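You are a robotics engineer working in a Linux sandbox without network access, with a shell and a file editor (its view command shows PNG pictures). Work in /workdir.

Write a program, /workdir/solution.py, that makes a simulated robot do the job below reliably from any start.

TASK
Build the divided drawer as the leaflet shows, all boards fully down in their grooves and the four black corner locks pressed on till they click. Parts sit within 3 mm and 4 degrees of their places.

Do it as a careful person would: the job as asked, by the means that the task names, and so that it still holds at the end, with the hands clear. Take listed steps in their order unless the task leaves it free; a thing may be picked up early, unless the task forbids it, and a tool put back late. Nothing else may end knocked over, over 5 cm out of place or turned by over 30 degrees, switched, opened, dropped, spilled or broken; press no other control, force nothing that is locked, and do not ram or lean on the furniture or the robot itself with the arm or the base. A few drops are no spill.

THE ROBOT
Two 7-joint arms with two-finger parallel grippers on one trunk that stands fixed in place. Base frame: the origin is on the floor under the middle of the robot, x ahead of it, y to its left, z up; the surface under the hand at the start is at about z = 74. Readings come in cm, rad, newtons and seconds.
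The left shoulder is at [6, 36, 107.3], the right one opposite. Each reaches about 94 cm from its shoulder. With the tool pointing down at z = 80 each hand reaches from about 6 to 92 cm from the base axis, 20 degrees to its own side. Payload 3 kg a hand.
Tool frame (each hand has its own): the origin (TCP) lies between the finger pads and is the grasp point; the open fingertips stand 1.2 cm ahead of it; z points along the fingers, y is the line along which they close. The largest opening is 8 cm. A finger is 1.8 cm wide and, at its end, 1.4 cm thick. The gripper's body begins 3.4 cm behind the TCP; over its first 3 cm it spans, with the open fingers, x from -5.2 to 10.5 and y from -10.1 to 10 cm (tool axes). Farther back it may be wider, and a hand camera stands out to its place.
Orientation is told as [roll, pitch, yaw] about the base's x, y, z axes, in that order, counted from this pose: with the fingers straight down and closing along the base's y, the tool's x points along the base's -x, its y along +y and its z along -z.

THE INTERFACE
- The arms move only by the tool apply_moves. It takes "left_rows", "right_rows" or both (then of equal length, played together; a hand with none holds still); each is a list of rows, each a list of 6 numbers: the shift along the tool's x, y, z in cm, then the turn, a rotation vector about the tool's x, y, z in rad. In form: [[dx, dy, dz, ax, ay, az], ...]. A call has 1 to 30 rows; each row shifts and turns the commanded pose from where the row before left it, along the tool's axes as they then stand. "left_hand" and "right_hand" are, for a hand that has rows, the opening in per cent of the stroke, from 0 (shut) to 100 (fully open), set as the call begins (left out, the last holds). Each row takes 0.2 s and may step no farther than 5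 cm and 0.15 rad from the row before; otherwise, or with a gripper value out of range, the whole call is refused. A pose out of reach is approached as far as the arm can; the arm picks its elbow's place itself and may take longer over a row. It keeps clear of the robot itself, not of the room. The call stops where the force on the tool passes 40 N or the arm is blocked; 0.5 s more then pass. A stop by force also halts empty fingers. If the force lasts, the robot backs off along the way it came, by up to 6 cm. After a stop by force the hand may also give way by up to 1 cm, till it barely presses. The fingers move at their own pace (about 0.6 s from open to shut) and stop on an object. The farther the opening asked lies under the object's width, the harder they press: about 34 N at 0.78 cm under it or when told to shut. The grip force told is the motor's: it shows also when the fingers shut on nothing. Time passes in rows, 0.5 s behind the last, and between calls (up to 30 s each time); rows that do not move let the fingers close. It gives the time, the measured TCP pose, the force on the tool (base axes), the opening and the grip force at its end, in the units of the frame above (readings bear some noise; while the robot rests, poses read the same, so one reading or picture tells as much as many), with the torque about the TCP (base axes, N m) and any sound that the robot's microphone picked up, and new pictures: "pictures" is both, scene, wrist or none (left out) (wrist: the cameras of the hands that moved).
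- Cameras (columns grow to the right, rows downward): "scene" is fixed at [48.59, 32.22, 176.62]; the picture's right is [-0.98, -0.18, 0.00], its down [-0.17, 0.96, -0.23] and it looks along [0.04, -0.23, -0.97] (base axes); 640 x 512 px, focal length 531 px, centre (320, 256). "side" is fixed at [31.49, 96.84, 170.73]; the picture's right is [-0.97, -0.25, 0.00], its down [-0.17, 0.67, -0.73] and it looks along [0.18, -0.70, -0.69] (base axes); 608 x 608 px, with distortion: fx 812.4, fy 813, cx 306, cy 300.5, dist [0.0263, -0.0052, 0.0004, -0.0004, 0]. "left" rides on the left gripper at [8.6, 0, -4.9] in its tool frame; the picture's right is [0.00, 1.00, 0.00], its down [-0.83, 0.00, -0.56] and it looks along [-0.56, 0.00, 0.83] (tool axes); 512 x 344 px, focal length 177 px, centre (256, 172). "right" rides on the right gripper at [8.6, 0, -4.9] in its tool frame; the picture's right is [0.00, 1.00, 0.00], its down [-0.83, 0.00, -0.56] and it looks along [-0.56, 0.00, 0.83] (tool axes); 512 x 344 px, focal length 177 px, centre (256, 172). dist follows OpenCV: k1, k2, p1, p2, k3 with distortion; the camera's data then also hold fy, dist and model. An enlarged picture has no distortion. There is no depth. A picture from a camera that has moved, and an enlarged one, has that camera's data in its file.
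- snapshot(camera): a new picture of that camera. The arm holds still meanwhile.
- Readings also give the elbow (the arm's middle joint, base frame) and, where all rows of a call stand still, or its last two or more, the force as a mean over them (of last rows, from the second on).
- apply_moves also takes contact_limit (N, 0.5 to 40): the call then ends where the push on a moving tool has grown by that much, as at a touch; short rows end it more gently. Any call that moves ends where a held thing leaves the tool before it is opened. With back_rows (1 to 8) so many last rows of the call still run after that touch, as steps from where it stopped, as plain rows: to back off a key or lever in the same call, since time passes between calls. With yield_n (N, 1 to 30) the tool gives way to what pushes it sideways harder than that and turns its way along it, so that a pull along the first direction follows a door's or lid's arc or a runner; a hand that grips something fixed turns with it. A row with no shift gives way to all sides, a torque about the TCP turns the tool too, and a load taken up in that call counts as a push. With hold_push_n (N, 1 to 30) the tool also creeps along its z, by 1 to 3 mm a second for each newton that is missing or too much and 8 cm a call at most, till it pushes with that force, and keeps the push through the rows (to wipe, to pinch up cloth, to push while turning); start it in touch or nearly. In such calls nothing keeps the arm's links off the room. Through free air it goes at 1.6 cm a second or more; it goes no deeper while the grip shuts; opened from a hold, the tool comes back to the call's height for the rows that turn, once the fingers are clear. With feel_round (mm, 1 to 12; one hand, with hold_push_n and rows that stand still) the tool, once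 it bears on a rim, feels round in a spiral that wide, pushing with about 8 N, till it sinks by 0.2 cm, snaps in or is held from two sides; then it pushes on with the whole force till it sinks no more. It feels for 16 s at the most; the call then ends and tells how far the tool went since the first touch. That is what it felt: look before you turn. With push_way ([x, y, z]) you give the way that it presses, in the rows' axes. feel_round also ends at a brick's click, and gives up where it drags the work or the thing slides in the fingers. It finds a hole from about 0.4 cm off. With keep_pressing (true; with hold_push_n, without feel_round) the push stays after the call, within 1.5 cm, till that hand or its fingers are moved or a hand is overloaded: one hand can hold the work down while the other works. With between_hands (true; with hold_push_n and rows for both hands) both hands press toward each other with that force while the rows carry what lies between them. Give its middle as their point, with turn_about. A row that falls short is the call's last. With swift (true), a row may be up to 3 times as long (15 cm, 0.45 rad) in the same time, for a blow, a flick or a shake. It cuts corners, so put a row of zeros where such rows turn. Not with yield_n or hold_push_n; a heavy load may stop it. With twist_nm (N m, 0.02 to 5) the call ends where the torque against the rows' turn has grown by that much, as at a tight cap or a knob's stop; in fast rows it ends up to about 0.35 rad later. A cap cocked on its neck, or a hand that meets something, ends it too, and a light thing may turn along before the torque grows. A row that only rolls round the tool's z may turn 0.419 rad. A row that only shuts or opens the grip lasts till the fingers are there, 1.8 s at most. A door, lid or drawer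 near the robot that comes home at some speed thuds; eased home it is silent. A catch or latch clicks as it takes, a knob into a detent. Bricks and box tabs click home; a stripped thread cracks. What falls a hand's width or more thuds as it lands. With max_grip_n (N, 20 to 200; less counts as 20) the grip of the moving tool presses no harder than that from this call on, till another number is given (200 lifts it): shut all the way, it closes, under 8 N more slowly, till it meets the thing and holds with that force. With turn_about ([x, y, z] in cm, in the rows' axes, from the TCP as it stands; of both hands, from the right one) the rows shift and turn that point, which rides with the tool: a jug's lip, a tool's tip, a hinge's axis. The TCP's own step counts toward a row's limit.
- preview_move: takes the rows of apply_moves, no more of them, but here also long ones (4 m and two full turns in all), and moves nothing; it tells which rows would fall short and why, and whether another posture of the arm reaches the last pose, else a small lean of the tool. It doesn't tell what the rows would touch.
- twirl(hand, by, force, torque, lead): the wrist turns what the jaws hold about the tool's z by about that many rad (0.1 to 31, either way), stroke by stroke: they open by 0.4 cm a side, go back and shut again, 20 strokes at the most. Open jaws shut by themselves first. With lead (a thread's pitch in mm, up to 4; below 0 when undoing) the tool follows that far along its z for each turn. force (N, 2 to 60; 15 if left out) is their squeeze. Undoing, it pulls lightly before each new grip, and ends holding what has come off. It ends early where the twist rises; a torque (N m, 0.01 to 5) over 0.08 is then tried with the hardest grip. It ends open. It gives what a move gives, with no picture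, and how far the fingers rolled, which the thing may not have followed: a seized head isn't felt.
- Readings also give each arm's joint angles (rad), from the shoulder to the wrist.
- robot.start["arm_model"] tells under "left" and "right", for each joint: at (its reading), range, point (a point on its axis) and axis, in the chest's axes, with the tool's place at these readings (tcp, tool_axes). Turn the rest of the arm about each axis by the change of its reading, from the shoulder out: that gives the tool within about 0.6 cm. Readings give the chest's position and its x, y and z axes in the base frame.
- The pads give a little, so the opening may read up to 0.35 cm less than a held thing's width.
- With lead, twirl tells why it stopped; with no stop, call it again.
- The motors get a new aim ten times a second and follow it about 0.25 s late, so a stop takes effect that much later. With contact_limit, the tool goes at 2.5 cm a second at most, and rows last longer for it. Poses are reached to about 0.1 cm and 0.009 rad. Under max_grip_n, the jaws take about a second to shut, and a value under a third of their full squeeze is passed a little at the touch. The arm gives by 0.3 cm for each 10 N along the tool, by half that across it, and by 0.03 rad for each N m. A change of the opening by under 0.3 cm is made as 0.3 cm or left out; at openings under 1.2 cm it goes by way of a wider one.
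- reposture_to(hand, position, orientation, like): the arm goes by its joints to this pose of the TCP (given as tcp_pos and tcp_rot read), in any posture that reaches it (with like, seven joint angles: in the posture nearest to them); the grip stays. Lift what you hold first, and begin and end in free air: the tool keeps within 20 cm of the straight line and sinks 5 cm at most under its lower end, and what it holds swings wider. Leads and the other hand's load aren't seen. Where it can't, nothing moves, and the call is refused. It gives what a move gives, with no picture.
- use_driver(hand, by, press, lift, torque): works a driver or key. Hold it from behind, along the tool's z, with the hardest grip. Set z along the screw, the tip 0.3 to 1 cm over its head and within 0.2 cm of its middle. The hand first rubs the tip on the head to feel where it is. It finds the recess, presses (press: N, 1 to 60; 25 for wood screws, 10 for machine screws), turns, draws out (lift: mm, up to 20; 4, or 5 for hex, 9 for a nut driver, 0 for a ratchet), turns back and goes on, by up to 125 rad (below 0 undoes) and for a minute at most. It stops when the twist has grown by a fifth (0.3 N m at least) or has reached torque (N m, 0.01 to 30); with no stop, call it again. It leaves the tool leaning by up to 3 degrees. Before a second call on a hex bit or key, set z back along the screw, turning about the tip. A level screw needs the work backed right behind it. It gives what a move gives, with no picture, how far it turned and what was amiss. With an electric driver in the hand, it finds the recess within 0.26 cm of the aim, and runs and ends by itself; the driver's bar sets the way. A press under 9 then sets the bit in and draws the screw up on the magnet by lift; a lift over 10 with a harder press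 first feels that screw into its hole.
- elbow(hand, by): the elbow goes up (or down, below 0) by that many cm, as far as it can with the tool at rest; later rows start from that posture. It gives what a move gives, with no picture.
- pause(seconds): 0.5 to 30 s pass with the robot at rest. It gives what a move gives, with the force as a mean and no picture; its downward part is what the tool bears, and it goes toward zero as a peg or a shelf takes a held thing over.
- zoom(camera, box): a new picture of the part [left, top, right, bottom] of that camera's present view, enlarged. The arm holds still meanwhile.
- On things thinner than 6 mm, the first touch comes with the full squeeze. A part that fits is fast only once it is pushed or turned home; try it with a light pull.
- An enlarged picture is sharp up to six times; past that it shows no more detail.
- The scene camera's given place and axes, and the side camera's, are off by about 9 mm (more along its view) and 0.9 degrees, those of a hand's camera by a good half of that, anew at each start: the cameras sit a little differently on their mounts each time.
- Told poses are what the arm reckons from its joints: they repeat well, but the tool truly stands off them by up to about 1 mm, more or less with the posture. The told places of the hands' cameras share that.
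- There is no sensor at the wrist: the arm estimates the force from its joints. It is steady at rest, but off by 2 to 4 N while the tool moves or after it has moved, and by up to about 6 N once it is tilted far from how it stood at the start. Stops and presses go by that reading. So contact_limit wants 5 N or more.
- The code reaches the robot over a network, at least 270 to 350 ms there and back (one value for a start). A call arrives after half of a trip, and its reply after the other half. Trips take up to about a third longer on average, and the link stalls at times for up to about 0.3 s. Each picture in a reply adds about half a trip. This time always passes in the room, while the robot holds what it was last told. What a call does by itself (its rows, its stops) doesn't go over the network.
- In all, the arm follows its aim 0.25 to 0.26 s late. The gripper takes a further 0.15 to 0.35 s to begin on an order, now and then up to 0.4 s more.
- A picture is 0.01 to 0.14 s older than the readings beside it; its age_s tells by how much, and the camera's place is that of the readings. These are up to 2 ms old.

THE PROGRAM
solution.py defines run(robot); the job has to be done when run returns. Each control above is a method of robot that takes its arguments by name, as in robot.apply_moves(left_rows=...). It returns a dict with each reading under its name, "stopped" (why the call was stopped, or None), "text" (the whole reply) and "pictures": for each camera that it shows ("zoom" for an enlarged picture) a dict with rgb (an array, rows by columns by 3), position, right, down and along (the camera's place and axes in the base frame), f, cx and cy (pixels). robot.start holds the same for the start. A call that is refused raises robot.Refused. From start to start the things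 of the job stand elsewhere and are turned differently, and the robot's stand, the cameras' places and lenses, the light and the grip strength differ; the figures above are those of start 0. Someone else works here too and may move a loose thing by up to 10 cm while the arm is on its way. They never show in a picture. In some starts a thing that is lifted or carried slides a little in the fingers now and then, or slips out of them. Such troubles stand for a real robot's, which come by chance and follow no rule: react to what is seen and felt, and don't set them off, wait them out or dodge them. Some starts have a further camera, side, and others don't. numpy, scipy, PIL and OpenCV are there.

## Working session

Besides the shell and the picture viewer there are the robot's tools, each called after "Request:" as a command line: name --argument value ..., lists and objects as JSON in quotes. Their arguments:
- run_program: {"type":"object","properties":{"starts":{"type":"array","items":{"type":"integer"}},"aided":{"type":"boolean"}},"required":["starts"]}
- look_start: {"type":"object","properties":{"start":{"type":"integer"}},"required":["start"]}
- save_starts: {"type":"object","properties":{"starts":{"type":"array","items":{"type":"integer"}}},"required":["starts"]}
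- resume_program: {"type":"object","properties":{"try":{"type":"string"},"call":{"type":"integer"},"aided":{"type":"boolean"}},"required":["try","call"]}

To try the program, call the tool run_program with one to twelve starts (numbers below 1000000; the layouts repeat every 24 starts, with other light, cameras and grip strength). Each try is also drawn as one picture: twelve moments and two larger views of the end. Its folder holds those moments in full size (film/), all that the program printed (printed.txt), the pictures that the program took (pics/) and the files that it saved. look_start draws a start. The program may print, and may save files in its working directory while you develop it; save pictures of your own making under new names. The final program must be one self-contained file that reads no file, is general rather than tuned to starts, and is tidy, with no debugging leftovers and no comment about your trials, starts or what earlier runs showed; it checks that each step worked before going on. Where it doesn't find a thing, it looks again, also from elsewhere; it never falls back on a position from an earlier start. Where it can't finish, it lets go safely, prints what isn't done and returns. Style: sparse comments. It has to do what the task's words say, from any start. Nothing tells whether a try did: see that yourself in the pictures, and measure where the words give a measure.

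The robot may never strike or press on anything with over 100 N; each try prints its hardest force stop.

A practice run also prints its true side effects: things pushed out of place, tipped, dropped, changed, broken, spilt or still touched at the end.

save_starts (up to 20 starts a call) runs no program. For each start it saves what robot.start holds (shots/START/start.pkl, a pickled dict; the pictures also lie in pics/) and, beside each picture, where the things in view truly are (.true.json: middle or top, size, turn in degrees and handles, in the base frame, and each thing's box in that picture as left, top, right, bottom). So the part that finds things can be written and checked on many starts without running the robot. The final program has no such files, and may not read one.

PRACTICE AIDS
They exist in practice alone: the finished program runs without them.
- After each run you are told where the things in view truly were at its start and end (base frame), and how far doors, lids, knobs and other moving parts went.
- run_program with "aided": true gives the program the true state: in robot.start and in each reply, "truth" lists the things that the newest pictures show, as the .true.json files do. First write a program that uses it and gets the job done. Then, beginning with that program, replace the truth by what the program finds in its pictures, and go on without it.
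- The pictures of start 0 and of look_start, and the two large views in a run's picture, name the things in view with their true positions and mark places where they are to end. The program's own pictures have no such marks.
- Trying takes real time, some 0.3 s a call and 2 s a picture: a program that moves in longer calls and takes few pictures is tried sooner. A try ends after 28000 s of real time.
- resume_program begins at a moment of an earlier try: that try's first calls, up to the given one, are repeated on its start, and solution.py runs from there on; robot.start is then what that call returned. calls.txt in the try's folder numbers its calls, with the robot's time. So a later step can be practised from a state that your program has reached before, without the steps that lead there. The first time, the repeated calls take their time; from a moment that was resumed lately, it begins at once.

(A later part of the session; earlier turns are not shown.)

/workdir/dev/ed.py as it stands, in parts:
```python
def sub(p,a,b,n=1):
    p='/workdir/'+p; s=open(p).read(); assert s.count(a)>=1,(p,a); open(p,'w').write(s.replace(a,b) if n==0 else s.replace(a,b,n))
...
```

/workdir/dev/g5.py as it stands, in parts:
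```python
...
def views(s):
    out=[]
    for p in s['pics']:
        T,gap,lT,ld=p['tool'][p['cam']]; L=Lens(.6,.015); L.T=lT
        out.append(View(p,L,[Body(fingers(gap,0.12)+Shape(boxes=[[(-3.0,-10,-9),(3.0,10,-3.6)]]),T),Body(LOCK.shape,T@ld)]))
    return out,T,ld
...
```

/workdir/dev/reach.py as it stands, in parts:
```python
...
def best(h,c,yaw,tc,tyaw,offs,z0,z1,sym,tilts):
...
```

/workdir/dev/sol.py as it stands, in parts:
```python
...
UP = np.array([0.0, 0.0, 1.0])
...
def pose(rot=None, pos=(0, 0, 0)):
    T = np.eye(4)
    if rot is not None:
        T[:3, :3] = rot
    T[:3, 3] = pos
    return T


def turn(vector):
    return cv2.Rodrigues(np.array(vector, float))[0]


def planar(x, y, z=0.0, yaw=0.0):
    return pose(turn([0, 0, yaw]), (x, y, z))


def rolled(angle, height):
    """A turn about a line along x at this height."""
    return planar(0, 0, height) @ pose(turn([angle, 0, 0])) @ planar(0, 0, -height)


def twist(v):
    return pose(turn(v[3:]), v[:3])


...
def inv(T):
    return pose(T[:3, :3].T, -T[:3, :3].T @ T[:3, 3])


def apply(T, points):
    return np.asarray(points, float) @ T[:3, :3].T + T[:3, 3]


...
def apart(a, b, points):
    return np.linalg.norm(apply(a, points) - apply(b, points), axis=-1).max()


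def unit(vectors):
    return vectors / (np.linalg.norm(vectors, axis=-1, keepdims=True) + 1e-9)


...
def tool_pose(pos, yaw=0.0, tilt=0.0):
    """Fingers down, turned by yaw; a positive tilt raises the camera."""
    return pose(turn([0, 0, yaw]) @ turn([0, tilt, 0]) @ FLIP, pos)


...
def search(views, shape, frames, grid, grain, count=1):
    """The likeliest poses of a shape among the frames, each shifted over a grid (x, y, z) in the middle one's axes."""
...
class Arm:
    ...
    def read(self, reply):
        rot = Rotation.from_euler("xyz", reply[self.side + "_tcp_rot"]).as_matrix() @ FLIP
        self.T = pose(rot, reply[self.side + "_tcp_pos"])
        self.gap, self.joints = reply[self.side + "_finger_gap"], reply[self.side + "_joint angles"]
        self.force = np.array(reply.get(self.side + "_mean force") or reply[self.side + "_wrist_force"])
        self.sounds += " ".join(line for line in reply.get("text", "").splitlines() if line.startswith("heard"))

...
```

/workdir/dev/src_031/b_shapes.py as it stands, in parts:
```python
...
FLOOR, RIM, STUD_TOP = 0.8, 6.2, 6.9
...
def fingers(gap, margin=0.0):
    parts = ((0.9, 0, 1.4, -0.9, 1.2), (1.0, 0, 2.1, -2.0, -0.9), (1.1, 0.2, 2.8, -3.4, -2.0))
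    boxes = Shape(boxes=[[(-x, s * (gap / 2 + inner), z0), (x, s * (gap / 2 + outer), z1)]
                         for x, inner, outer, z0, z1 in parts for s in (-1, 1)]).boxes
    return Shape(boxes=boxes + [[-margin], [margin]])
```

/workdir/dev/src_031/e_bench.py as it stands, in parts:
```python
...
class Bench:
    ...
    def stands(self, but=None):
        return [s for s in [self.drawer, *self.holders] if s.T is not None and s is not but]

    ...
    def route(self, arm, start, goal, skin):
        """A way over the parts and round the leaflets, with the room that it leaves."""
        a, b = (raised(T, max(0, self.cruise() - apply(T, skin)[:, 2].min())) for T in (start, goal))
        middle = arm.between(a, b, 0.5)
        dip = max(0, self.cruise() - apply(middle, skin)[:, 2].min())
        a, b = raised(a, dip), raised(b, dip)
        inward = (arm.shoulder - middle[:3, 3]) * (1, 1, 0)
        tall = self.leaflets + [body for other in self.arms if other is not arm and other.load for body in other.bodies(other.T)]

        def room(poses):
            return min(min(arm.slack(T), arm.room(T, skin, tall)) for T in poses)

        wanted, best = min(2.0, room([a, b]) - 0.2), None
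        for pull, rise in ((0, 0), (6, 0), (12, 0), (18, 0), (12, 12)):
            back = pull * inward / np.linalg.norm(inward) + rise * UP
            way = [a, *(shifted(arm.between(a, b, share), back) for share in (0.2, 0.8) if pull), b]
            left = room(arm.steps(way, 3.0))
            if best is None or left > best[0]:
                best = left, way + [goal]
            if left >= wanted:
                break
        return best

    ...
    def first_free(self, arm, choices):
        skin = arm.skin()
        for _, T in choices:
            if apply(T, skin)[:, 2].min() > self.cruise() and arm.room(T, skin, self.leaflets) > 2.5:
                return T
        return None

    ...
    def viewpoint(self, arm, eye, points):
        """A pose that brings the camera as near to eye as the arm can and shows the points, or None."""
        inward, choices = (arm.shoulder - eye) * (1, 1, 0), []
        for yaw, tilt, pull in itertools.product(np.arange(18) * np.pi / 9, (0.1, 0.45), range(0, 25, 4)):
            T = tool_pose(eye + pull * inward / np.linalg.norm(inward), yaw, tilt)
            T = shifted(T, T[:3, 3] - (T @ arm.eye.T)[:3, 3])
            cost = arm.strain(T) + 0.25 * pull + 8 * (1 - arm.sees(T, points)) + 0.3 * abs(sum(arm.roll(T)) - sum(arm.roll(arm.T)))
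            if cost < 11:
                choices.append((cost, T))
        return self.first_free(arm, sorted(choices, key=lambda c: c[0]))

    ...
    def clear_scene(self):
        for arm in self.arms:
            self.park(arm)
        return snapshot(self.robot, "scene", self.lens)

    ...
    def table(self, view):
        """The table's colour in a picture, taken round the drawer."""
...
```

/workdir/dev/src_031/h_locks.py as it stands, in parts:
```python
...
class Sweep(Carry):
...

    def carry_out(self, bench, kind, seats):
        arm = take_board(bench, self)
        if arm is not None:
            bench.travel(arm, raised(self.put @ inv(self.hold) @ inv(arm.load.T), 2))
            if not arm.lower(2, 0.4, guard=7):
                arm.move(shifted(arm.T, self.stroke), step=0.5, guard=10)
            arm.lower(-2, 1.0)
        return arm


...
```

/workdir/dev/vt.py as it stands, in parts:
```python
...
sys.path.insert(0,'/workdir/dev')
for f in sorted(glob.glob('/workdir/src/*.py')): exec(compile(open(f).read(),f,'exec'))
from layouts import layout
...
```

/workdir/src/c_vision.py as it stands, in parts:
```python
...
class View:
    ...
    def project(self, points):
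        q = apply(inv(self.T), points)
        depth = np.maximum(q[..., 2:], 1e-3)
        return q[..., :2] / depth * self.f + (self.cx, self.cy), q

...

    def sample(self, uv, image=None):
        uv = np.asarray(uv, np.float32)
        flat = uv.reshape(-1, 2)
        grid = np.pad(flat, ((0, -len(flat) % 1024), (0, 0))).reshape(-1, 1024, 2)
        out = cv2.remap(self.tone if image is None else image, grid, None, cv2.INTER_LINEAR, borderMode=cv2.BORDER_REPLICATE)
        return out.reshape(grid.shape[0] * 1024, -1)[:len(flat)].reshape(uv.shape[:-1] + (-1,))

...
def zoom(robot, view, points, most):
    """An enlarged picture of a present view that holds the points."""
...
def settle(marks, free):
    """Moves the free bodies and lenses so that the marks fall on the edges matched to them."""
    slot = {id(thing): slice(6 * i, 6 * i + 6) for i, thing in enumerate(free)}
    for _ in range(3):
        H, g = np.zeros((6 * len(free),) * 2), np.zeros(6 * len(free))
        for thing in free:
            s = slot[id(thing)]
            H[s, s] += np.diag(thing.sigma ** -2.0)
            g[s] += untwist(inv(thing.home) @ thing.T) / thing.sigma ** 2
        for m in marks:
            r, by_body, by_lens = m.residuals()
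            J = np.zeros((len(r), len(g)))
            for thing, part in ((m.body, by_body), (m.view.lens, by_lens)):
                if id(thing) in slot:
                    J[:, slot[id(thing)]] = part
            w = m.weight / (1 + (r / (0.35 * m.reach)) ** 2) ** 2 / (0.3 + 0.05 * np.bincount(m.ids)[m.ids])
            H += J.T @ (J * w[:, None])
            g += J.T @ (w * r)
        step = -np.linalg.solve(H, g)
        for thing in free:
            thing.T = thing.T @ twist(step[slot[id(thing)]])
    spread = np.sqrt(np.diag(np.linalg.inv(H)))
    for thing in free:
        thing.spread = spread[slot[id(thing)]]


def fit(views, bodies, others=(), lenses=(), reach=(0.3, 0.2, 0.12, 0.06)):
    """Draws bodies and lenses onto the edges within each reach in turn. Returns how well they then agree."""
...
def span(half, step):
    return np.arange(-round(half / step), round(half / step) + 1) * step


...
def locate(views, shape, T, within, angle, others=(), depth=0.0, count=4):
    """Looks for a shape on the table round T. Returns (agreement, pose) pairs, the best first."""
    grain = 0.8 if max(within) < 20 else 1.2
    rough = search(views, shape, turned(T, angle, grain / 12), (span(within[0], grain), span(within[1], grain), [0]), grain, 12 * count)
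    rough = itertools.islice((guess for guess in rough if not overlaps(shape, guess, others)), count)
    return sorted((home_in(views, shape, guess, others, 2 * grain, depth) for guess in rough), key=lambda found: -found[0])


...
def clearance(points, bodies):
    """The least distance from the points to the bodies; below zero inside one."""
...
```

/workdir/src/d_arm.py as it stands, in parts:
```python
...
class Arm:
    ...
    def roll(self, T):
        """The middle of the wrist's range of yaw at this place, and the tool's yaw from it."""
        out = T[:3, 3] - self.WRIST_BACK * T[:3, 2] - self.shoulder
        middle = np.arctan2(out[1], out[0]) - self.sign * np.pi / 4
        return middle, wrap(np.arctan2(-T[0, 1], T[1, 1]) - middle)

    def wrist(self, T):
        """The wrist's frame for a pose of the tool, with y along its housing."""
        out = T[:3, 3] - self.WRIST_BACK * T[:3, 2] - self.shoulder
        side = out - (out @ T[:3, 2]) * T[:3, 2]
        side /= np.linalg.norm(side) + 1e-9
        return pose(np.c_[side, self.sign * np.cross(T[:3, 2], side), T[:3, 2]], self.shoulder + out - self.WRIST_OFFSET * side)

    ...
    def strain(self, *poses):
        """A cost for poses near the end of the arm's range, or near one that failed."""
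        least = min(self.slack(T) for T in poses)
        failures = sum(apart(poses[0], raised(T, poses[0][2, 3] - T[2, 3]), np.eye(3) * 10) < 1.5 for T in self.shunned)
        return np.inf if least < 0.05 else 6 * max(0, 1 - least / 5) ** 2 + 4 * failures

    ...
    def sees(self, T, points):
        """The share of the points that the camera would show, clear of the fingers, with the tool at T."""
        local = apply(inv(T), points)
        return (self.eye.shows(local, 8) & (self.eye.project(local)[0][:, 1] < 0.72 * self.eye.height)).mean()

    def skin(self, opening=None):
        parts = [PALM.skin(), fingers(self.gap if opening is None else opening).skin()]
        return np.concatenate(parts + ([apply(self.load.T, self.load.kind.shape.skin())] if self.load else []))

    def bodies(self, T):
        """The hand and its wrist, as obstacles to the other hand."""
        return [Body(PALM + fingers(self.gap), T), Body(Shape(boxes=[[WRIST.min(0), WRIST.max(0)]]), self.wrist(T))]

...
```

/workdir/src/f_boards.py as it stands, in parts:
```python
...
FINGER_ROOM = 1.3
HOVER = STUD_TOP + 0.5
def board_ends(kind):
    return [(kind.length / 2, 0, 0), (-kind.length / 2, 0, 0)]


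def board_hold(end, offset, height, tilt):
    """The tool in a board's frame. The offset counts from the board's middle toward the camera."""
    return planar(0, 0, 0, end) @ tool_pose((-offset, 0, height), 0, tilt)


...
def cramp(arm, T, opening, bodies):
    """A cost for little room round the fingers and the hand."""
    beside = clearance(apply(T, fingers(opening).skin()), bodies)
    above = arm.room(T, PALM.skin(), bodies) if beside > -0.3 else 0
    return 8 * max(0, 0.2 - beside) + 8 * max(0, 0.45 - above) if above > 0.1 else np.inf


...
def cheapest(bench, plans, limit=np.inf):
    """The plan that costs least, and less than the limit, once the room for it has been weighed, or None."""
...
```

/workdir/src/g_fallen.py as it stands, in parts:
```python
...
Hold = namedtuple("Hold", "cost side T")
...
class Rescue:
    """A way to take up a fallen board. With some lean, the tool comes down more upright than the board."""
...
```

```bash
cd /workdir; cat > dev/wrap.py <<'E'
import glob,ast,re
W=120
for f in sorted(glob.glob('src/*.py')):
    src=open(f).read(); out=[]; stack=[]; lines=src.split('\n')
    def scan(line,stack):
        st=list(stack); marks=[]; q=None
        for i,ch in enumerate(line):
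            if q:
                if ch==q: q=None
            elif ch in '"\'': q=ch
            elif ch=='#': break
            elif ch in '([{': st.append(i+1)
            elif ch in ')]}': st and st.pop()
            elif ch==' ' and st and line[:i].strip(): marks.append((i,len(st),st[-1]))
        return st,marks
    doc=False
    for line in lines:
        if line.count('"""')==1: doc=not doc
        if doc or '"""' in line:
            if len(line)>W: print('DOC',f,line)
            out.append(line); continue
        while len(line)>W:
            _,marks=scan(line,stack); best=None
            for i,depth,col in marks:
                rest=line[i+1:]
                kind=0 if rest.startswith('for ') else 0.5 if rest.startswith(('if ','key=')) else 1 if line[i-1]==',' else 1.5 if rest[:2] in('+ ','- ','@ ') else None
                if kind is None or i>W or col+len(rest)>W or re.search(r'for [\w, ]*,$',line[:i]): continue
                c=(depth*2+kind,-i)
                if best is None or c<best[0]: best=(c,i,col)
            if best is None or best[0][0]>4.6: print('HAND',f,line); break
            _,i,col=best; out.append(line[:i]); stack=scan(line[:i],stack)[0]; line=' '*col+line[i+1:]
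        out.append(line); stack=scan(line,stack)[0]
    new='\n'.join(out); assert ast.dump(ast.parse(new))==ast.dump(ast.parse(src)); open(f,'w').write(new)
E
rm -rf dev/src_032; cp -r src dev/src_032; python3 dev/wrap.py; diff -r dev/src_032 src | grep '^>' | cut -c2- 
```

```text
HAND src/b_shapes.py                 grid = np.array(list(itertools.product(*(np.linspace(a, b, int((b - a) / pitch) + 2) for a, b in zip(low, high)))))
HAND src/d_arm.py             count = int(np.ceil(max(np.linalg.norm(b[:3, 3] - a[:3, 3]) / step, angle / min(0.13, step / 25), 1) - 1e-6))
HAND src/d_arm.py                 return self.read(self.robot.reposture_to(hand=self.side, position=T[:3, 3].tolist(), orientation=angles.tolist(),
DOC src/e_bench.py         """Updates a stand's place from a hand's pictures, or looks for it anew. Tells whether it was about where known."""
HAND src/f_boards.py         cost, self.opening = min((cramp(self.arm, self.pick, kind.thickness + room, rest) + extra, kind.thickness + room)
DOC src/f_boards.py     """A board's poses, from over the rim to well inside its grooves, against its seat but with heights over the table."""
HAND src/g_fallen.py             views.append(zoom(bench.robot, bench.clear_scene(), last[:3, 3] + [(-30, -30, 0), (30, 30, 0), (30, -30, 0), (-30, 30, 0)], 3))
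HAND src/g_fallen.py         beside, self.opening = max((round(min(0.3, clearance(apply(T, fingers(self.width + room).skin()), near)), 2), self.width + room)
HAND src/g_fallen.py         spots = [(cost + 1 + 0.1 * abs(x) + abs(y), middle + UP * kind.thickness / 2 + along * x + across * y + way, True)
HAND src/g_fallen.py             spots.append((cost + 0.4 * abs(y) + 0.5 * (not sunk), [end, end + along * (ahead + 0.5 * np.sign(ahead))], False))
DOC src/g_fallen.py     """The drag after which a board is easiest to take up or, failing that, has an end freest; within a limit of cost."""
HAND src/g_fallen.py         found.append((fit(views, [body], giver.bodies(giver.T)) - 0.02 * apart(guess, plan.T, board_ends(load.kind)), body.T))
HAND src/h_locks.py              for end, offset, tilt, depth in itertools.product((0, np.pi), (-2.8, -8.4), (0.05, 0.25, 0.45), (1.5, 1.05, 0.6))]
         shape += grooved(-11.2, 13.6, s * 14.4, s * 13.2, 0, RIM,
                          narrow_grooves(CROSSINGS) + [(11.8, 1.3, 1.54, 1.54, 0.4)])
 WRIST = np.array([(5.6 * np.cos(a), y, 5.6 * np.sin(a)) for a in np.arange(24) * np.pi / 12
                   for y in np.arange(-6, 13.5, 1.2)])
               + [[(6 - a, y - b, 50), (6 + a, y + b, 116)] for y in (-36, 36)
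                  for a, b in ((12, 6), (9.5, 9.5), (6, 12))])
         rays = np.concatenate([(uv - (self.cx, self.cy)) / self.f, np.ones(uv.shape[:-1] + (1,))], -1) @ self.T[:3,
                                                                                                                 :3].T
         out = cv2.remap(self.tone
                         if image is None else image, grid, None, cv2.INTER_LINEAR, borderMode=cv2.BORDER_REPLICATE)
     rough = search(views, shape, turned(T, angle, grain / 12), (span(within[0], grain), span(within[1], grain), [0]),
                    grain, 12 * count)
     return sorted((home_in(views, shape, guess, others, 2 * grain, depth) for guess in rough),
                   key=lambda found: -found[0])
         return pose(np.c_[side, self.sign * np.cross(T[:3, 2], side), T[:3, 2]],
                     self.shoulder + out - self.WRIST_OFFSET * side)
         self.holders = [Stand("holder", holder_shape(*h), [(kind, planar(0, y, SHELF)) for kind, y in h[0]])
                         for h in HOLDERS]
         tall = self.leaflets + [body for other in self.arms if other is not arm and other.load
                                 for body in other.bodies(other.T)]
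             T = tool_pose(centre + ray * height / ray[2] - eye[:3, 3] + pull * inward / np.linalg.norm(inward), yaw,
                           tilt)
             cost = arm.strain(T) + 0.25 * pull + 8 * (1 - arm.sees(T, points)) + 0.3 * abs(sum(arm.roll(T))
                                                                                            - sum(arm.roll(arm.T)))
         choices = [(cost + 0.2 * abs(sum(arm.roll(T)) - yaw), T)
                    for cost, T in self.vantages(arm, points, [height], (0.1, 0.45))
                 T = self.first_free(arm, [(cost + 0.3 * abs(arm.roll(T)[1] - (quarter + 0.5) * 1.4), T)
                                           for cost, T in choices
             found = [f for view in views
                      for f in locate([view], self.drawer.shape, self.drawer.T, (11, 11), 0.3, depth=1.2, count=2)]
                     found = [home_in(seen, stand.shape, T @ planar(0, 0, 0, a), others) for _, T in found[:2]
                              for a in (0, np.pi)]
             room = min(clearance(apply(other.T, other.shape.skin()), [Body(LEAFLET, T)])
                        for other in others + self.leaflets)
     return cost + cramp(arm, put, kind.thickness + FINGER_ROOM,
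                         bench.stands() + bench.leaflets) if np.isfinite(cost) else cost
     sides, ends = (Shape(shape.edges[keep], shape.boxes)
                    for keep in (way[:, 0] > 1, (way[:, 0] < 1) & (way[:, 1] > 0.1)))
     way = [planar(-0.15 * low, 0, z) @ slanted
            for z in (HOVER, RIM - 0.7, RIM - 0.7)] + [planar(0.12 * low, 0, RIM - 0.7) @ slanted] * 2
     for guess in [drawer.T @ seat] + search(views, kind.shape, frames, (span(0.45, 0.15), [0], span(2.7, 0.15)), 0.15,
                                             3):
         length = weight[keep] * view.project(spots[keep])[1][:, 2] / view.f / np.maximum(abs(np.cos(slant)),
                                                                                          abs(np.sin(slant)))[keep]
         return self.blurred[bins % self.ANGLES,
                             np.clip(np.rint(offset).astype(int) + self.REACH, 0, 2 * self.REACH - 1)]
         p = np.linalg.solve(np.stack([first, second, d], 1),
                             np.c_[first @ a.eye, second @ b.eye, d @ centre][..., None])[..., 0]
             guesses = guesses + [search(rests, lying, [frame @ inv(flat)], (span(radius, 0.25), [0], [0]), 0.25)[0]
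                                  @ flat]
                 score, T = max([(score + 0.05, T)]
                                + locate(views[1:3], stand.shape, stand.T, (11, 11), 0.5, bench.stands(stand), count=2),
         slots = [h.T @ planar(0, y, SHELF, end) for h, (row, _, _) in zip(bench.holders, HOLDERS)
                  for k, y in row if k is kind for end in (0, np.pi)]
         guesses = [G for G in slots + [bench.drawer.T @ seat for seat in seats]
                    if apart(raised(G, 4), last, board_ends(kind)) < 12]
     for side, end, offset, tilt in itertools.product(range(4), (0, np.pi), np.arange(0, kind.length / 2 - 0.8, 1.5),
                                                      (0, -0.25, 0.25, 0.5)):
             cost = (9 + 6 * (side == 2) + 0.25 * abs(offset - 6) + 0.4 * kind.thickness * max(0, offset - 6)
                     + 2 * abs(tilt)
             yield Hold(cost, side,
                        rolled(side * np.pi / 2, kind.height / 2) @ board_hold(end, offset, surface + 1.2 - reach, tilt))
         self.enter = pose(turn([lean, 0, 0]) @ hold[:3, :3],
                           hold[:3, 3]) @ planar(0, 0, side % 2 * abs(np.sin(lean)) * kind.height / 2)
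             self.cost = (cost + (3 + 5 * (side % 2)) * abs(lean) + 5 * (1 + T[2, 2]) + 0.5 * arm.parked
                          + 3 * bool(board.holder)
         above = 0 if beside <= 0.03 else min(self.arm.room(P, PALM.skin(), rest)
                                              for P in (T, self.board.T @ self.leave))
     return cheapest(bench,
                     (Rescue(arm, board, cost, side, hold, lean) for arm in bench.arms for cost, side, hold in holds[arm]
     for x, y, yaw, roll in itertools.product((0, -9), span(42, 14), np.arange(12) * np.pi / 6,
                                              np.arange(8) * np.pi / 4):
     holds = sorted(any_holds(kind),
                    key=lambda h: h.cost + 3 * (h.side % 2) - 0.7 * abs(apply(h.T, (0, 0, -Arm.WRIST_BACK))[0]))
     beside = [(mean(bright * bare, ring & (sector == k)) + 0.1) / (mean(bare, ring & (sector == k)) + 0.1)
               for k in range(8)]
     sight = apply(bench.drawer.T, [(x, y, RIM) for x in span(11, 2.75)
                                    for y in span(14, 3.5) if np.hypot(x - stud[0], y - stud[1]) < 16])
         spots = sorted(free_spots(bench, pictures),
                        key=lambda p: max(np.linalg.norm(a.shoulder - p) for a in bench.arms))
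```

```bash
cd /workdir; python3 - <<'E'
import re
def fix(p,a,b):
    p='/workdir/src/'+p; s=open(p).read()
    pat=r'\s+'.join(map(re.escape,a.split())); m=re.findall(pat,s); assert len(m)==1,(p,a,len(m))
    open(p,'w').write(re.sub(pat,lambda _:b,s))
fix('b_shapes.py',"grid = np.array(list(itertools.product(*(np.linspace(a, b, int((b - a) / pitch) + 2) for a, b in zip(low, high)))))",
"""axes = (np.linspace(a, b, int((b - a) / pitch) + 2) for a, b in zip(low, high))
                grid = np.array(list(itertools.product(*axes)))""")
fix('c_vision.py',"rays = np.concatenate([(uv - (self.cx, self.cy)) / self.f, np.ones(uv.shape[:-1] + (1,))], -1) @ self.T[:3, :3].T",
"rays = np.insert((uv - (self.cx, self.cy)) / self.f, 2, 1, axis=-1) @ self.T[:3, :3].T")
fix('c_vision.py',"out = cv2.remap(self.tone if image is None else image, grid, None, cv2.INTER_LINEAR, borderMode=cv2.BORDER_REPLICATE)",
"out = cv2.remap(image, grid, None, cv2.INTER_LINEAR, borderMode=cv2.BORDER_REPLICATE)")
fix('c_vision.py',"def sample(self, uv, image=None):","def sample(self, uv, image):")
fix('c_vision.py',"""thing.T = thing.T @ twist(step[slot[id(thing)]]) spread = np.sqrt(np.diag(np.linalg.inv(H))) for thing in free: thing.spread = spread[slot[id(thing)]]""","thing.T = thing.T @ twist(step[slot[id(thing)]])")
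fix('d_arm.py',"count = int(np.ceil(max(np.linalg.norm(b[:3, 3] - a[:3, 3]) / step, angle / min(0.13, step / 25), 1) - 1e-6))",
"count = int(np.ceil(max(apart(a, b, (0, 0, 0)) / step, angle / min(0.13, step / 25), 1) - 1e-6))")
fix('d_arm.py',"return self.read(self.robot.reposture_to(hand=self.side, position=T[:3, 3].tolist(), orientation=angles.tolist(), like=self.easy_joints))",
"""return self.read(self.robot.reposture_to(hand=self.side, position=T[:3, 3].tolist(),
                                                         orientation=angles.tolist(), like=self.easy_joints))""")
fix('e_bench.py',"Updates a stand's place from a hand's pictures, or looks for it anew. Tells whether it was about where known.","Updates a stand's place from a hand's pictures, or looks for it anew. Tells whether it was where known.")
fix('e_bench.py',"T = tool_pose(centre + ray * height / ray[2] - eye[:3, 3] + pull * inward / np.linalg.norm(inward), yaw, tilt)",
"T = tool_pose(centre + ray * height / ray[2] - eye[:3, 3] + pull * unit(inward), yaw, tilt)")
fix('e_bench.py',"back = pull * inward / np.linalg.norm(inward) + rise * UP","back = pull * unit(inward) + rise * UP")
fix('e_bench.py',"T = tool_pose(eye + pull * inward / np.linalg.norm(inward), yaw, tilt)","T = tool_pose(eye + pull * unit(inward), yaw, tilt)")
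fix('e_bench.py',"cost = arm.strain(T) + 0.25 * pull + 8 * (1 - arm.sees(T, points)) + 0.3 * abs(sum(arm.roll(T)) - sum(arm.roll(arm.T)))",
"cost = arm.strain(T) + 0.25 * pull + 8 * (1 - arm.sees(T, points)) + 0.3 * abs(arm.yaw(T) - arm.yaw(arm.T))")
fix('e_bench.py',"""T = self.first_free(arm, [(cost + 0.3 * abs(arm.roll(T)[1] - (quarter + 0.5) * 1.4), T) for cost, T in choices if abs(arm.roll(T)[1] - (quarter + 0.5) * 1.4) < 0.6])""",
"""offs = [abs(arm.roll(T)[1] - (quarter + 0.5) * 1.4) for _, T in choices]
                T = self.first_free(arm, [choice for choice, off in zip(choices, offs) if off < 0.6])""")
fix('f_boards.py',"return cost + cramp(arm, put, kind.thickness + FINGER_ROOM, bench.stands() + bench.leaflets) if np.isfinite(cost) else cost",
"""if np.isfinite(cost):
        cost += cramp(arm, put, kind.thickness + FINGER_ROOM, bench.stands() + bench.leaflets)
    return cost""")
fix('f_boards.py',"cost, self.opening = min((cramp(self.arm, self.pick, kind.thickness + room, rest) + extra, kind.thickness + room) for room, extra in ((FINGER_ROOM, 0), (0.7, 0.3)))",
"""cost, self.opening = min((cramp(self.arm, self.pick, opening, rest) + extra, opening)
                                 for opening, extra in ((kind.thickness + FINGER_ROOM, 0), (kind.thickness + 0.7, 0.3)))""")
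fix('f_boards.py',"A board's poses, from over the rim to well inside its grooves, against its seat but with heights over the table.","A board's poses from over the rim to well inside its grooves, against its seat but with heights over the table.")
fix('f_boards.py',"way = [planar(-0.15 * low, 0, z) @ slanted for z in (HOVER, RIM - 0.7, RIM - 0.7)] + [planar(0.12 * low, 0, RIM - 0.7) @ slanted] * 2",
"""way = [planar(-0.15 * low, 0, z) @ slanted for z in (HOVER, RIM - 0.7, RIM - 0.7)]
    way += [planar(0.12 * low, 0, RIM - 0.7) @ slanted] * 2""")
fix('f_boards.py',"""found = [] for guess in [drawer.T @ seat] + search(views, kind.shape, frames, (span(0.45, 0.15), [0], span(2.7, 0.15)), 0.15, 3):""",
"""grid, found = (span(0.45, 0.15), [0], span(2.7, 0.15)), []
    for guess in [drawer.T @ seat] + search(views, kind.shape, frames, grid, 0.15, 3):""")
fix('g_fallen.py',"length = weight[keep] * view.project(spots[keep])[1][:, 2] / view.f / np.maximum(abs(np.cos(slant)), abs(np.sin(slant)))[keep]",
"""length = weight[keep] * view.project(spots[keep])[1][:, 2] / view.f
        length /= np.maximum(abs(np.cos(slant)), abs(np.sin(slant)))[keep]""")
fix('g_fallen.py',"guesses = guesses + [search(rests, lying, [frame @ inv(flat)], (span(radius, 0.25), [0], [0]), 0.25)[0] @ flat]",
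"""found = search(rests, lying, [frame @ inv(flat)], (span(radius, 0.25), [0], [0]), 0.25)
            guesses = guesses + [found[0] @ flat]""")
fix('g_fallen.py',"""score, T = max([(score + 0.05, T)] + locate(views[1:3], stand.shape, stand.T, (11, 11), 0.5, bench.stands(stand), count=2), key=lambda f: f[0])""",
"""found = locate(views[1:3], stand.shape, stand.T, (11, 11), 0.5, bench.stands(stand), count=2)
                score, T = max([(score + 0.05, T), *found], key=lambda f: f[0])""")
fix('g_fallen.py',"views.append(zoom(bench.robot, bench.clear_scene(), last[:3, 3] + [(-30, -30, 0), (30, 30, 0), (30, -30, 0), (-30, 30, 0)], 3))",
"""area = last[:3, 3] + list(itertools.product((-30, 30), (-30, 30), [0]))
            views.append(zoom(bench.robot, bench.clear_scene(), area, 3))""")
fix('g_fallen.py',"for side, end, offset, tilt in itertools.product(range(4), (0, np.pi), np.arange(0, kind.length / 2 - 0.8, 1.5), (0, -0.25, 0.25, 0.5)):",
"""offsets = np.arange(0, kind.length / 2 - 0.8, 1.5)
    for side, end, offset, tilt in itertools.product(range(4), (0, np.pi), offsets, (0, -0.25, 0.25, 0.5)):""")
fix('g_fallen.py',"+ 2 * abs(tilt) + rank * (0.3 + kind.thickness))","+ 2 * abs(tilt) + rank * (0.3 + kind.thickness))")
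fix('g_fallen.py',"yield Hold(cost, side, rolled(side * np.pi / 2, kind.height / 2) @ board_hold(end, offset, surface + 1.2 - reach, tilt))",
"""hold = board_hold(end, offset, surface + 1.2 - reach, tilt)
            yield Hold(cost, side, rolled(side * np.pi / 2, kind.height / 2) @ hold)""")
fix('g_fallen.py',"self.enter = pose(turn([lean, 0, 0]) @ hold[:3, :3], hold[:3, 3]) @ planar(0, 0, side % 2 * abs(np.sin(lean)) * kind.height / 2)",
"""deeper = side % 2 * abs(np.sin(lean)) * kind.height / 2
        self.enter = pose(turn([lean, 0, 0]) @ hold[:3, :3], hold[:3, 3]) @ planar(0, 0, deeper)""")
fix('g_fallen.py',"+ 3 * bool(board.holder) + arm.strain(T,","+ 3 * bool(board.holder) + arm.strain(T,")
fix('g_fallen.py',"beside, self.opening = max((round(min(0.3, clearance(apply(T, fingers(self.width + room).skin()), near)), 2), self.width + room) for room in (0.8, 1.3, 1.8))",
"""beside, self.opening = max((round(min(0.3, clearance(apply(T, fingers(opening).skin()), near)), 2), opening)
                                   for opening in (self.width + 0.8, self.width + 1.3, self.width + 1.8))""")
fix('g_fallen.py',"return cheapest(bench, (Rescue(arm, board, cost, side, hold, lean) for arm in bench.arms for cost, side, hold in holds[arm] for board in boards if cost < limit and board.T[2] @ hold[:, 2] < -0.3 for lean in (0, -0.3, 0.3, -0.55, 0.55)), limit)",
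"""plans = (Rescue(arm, board, cost, side, hold, lean) for arm in bench.arms for cost, side, hold in holds[arm]
             for board in boards if cost < limit and board.T[2] @ hold[:, 2] < -0.3
             for lean in (0, -0.3, 0.3, -0.55, 0.55))
    return cheapest(bench, plans, limit)""")
fix('g_fallen.py',"spots = [(cost + 1 + 0.1 * abs(x) + abs(y), middle + UP * kind.thickness / 2 + along * x + across * y + way, True)",
"""top = middle + UP * kind.thickness / 2
        spots = [(cost + 1 + 0.1 * abs(x) + abs(y), top + along * x + across * y + way, True)""")
fix('g_fallen.py',"spots.append((cost + 0.4 * abs(y) + 0.5 * (not sunk), [end, end + along * (ahead + 0.5 * np.sign(ahead))], False))",
"""push = [end, end + along * (ahead + 0.5 * np.sign(ahead))]
            spots.append((cost + 0.4 * abs(y) + 0.5 * (not sunk), push, False))""")
fix('g_fallen.py',"The drag after which a board is easiest to take up or, failing that, has an end freest; within a limit of cost.","The drag, within a limit of cost, after which a board is easiest to take up or else has an end freest.")
fix('g_fallen.py',"found.append((fit(views, [body], giver.bodies(giver.T)) - 0.02 * apart(guess, plan.T, board_ends(load.kind)), body.T))",
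"""score = fit(views, [body], giver.bodies(giver.T))
        found.append((score - 0.02 * apart(guess, plan.T, board_ends(load.kind)), body.T))""")
fix('h_locks.py',"for end, offset, tilt, depth in itertools.product((0, np.pi), (-2.8, -8.4), (0.05, 0.25, 0.45), (1.5, 1.05, 0.6))]",
"for end in (0, np.pi) for offset in (-2.8, -8.4) for tilt in (0.05, 0.25, 0.45) for depth in (1.5, 1.05, 0.6)]")
fix('h_locks.py',"def carry_out(self, bench, kind, seats):","def carry_out(self, bench, *_):")
fix('d_arm.py','''def wrist(self, T):''','''def yaw(self, T):
        return sum(self.roll(T))

    def wrist(self, T):''')
import glob
for f in glob.glob('src/*.py'):
    s=open(f).read(); n=re.sub(r'sum\((self|arm)\.roll\(((?:[\w.]+))\)\)(?!\n\n    def wrist)',r'\1.yaw(\2)',s); open(f,'w').write(n)
E
awk 'length>120{print FILENAME":"FNR":"$0}' src/*.py; grep -n "sum(.*roll(" src/*.py; grep -n "\.sample(" src/*.py | grep -v "rgb\|image\|mask\|strength"; dev/build.sh hook.py
```

```text
src/f_boards.py:186:    """A board's poses from over the rim to well inside its grooves, against its seat but with heights over the table."""
src/h_locks.py:241:             for end in (0, np.pi) for offset in (-2.8, -8.4) for tilt in (0.05, 0.25, 0.45) for depth in (1.5, 1.05, 0.6)]
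src/d_arm.py:47:        return sum(self.roll(T))
2508 solution.py
```

```bash
cd /workdir; python3 - <<'E'
exec(open('dev/ed.py').read())
sub('src/f_boards.py',"A board's poses from over the rim to well inside its grooves, against its seat but with heights over the table.","A board's poses from over the rim to well inside its grooves: against its seat, but at heights over the table.".replace(": against its seat, but at heights over the table",", against its seat (z from the table)"))
sub('src/h_locks.py',"for offset in (-2.8, -8.4) for tilt in (0.05, 0.25, 0.45) for depth in (1.5, 1.05, 0.6)]","for offset in (-2.8, -8.4) for tilt in (0.05, 0.25, 0.45)\n             for depth in (1.5, 1.05, 0.6)]")
E
dev/build.sh hook.py; grep -l "held thing left" runs/*/trace.txt | wc -l; grep -H -A1 "held thing left" runs/0[12][0-9]*/trace.txt runs/03*/trace.txt | grep LOST | cut -c1-110; ls runs/*/trace.txt | wc -l
```

```text
2509 solution.py
18
runs/024_start22/trace.txt-[163 55] LOST long divider (71.31,15.59,77.06,-0.49) lower g
runs/024_start4/trace.txt-[109 53] LOST back (59.34,-41.54,81.64,89.73) travel g
runs/025_start9/trace.txt-[121 42] LOST back (59.38,-31.62,82.14,90.32) align g
runs/027_start1/trace.txt-[64 31] LOST long divider (57.14,4.00,82.50,-87.48) travel g
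runs/027_start1/trace.txt-[165 56] LOST long divider (62.12,-14.97,82.49,-5.75) travel g
runs/027_start13/trace.txt-[137 40] LOST short divider (53.03,-21.78,82.56,-0.74) travel g
runs/027_start15/trace.txt-[288 111] LOST corner lock (77.17,-22.54,82.53,36.33) travel g
runs/031_start94/trace.txt-[102 45] LOST long divider (63.06,-6.26,77.73,90.47) insert_board g
runs/032_start92/trace.txt-[186 66] LOST short divider (67.43,-19.89,82.57,4.48) travel g
runs/032_start95/trace.txt-[122 46] LOST long divider (66.54,-20.85,82.42,-1.75) travel g
74
```

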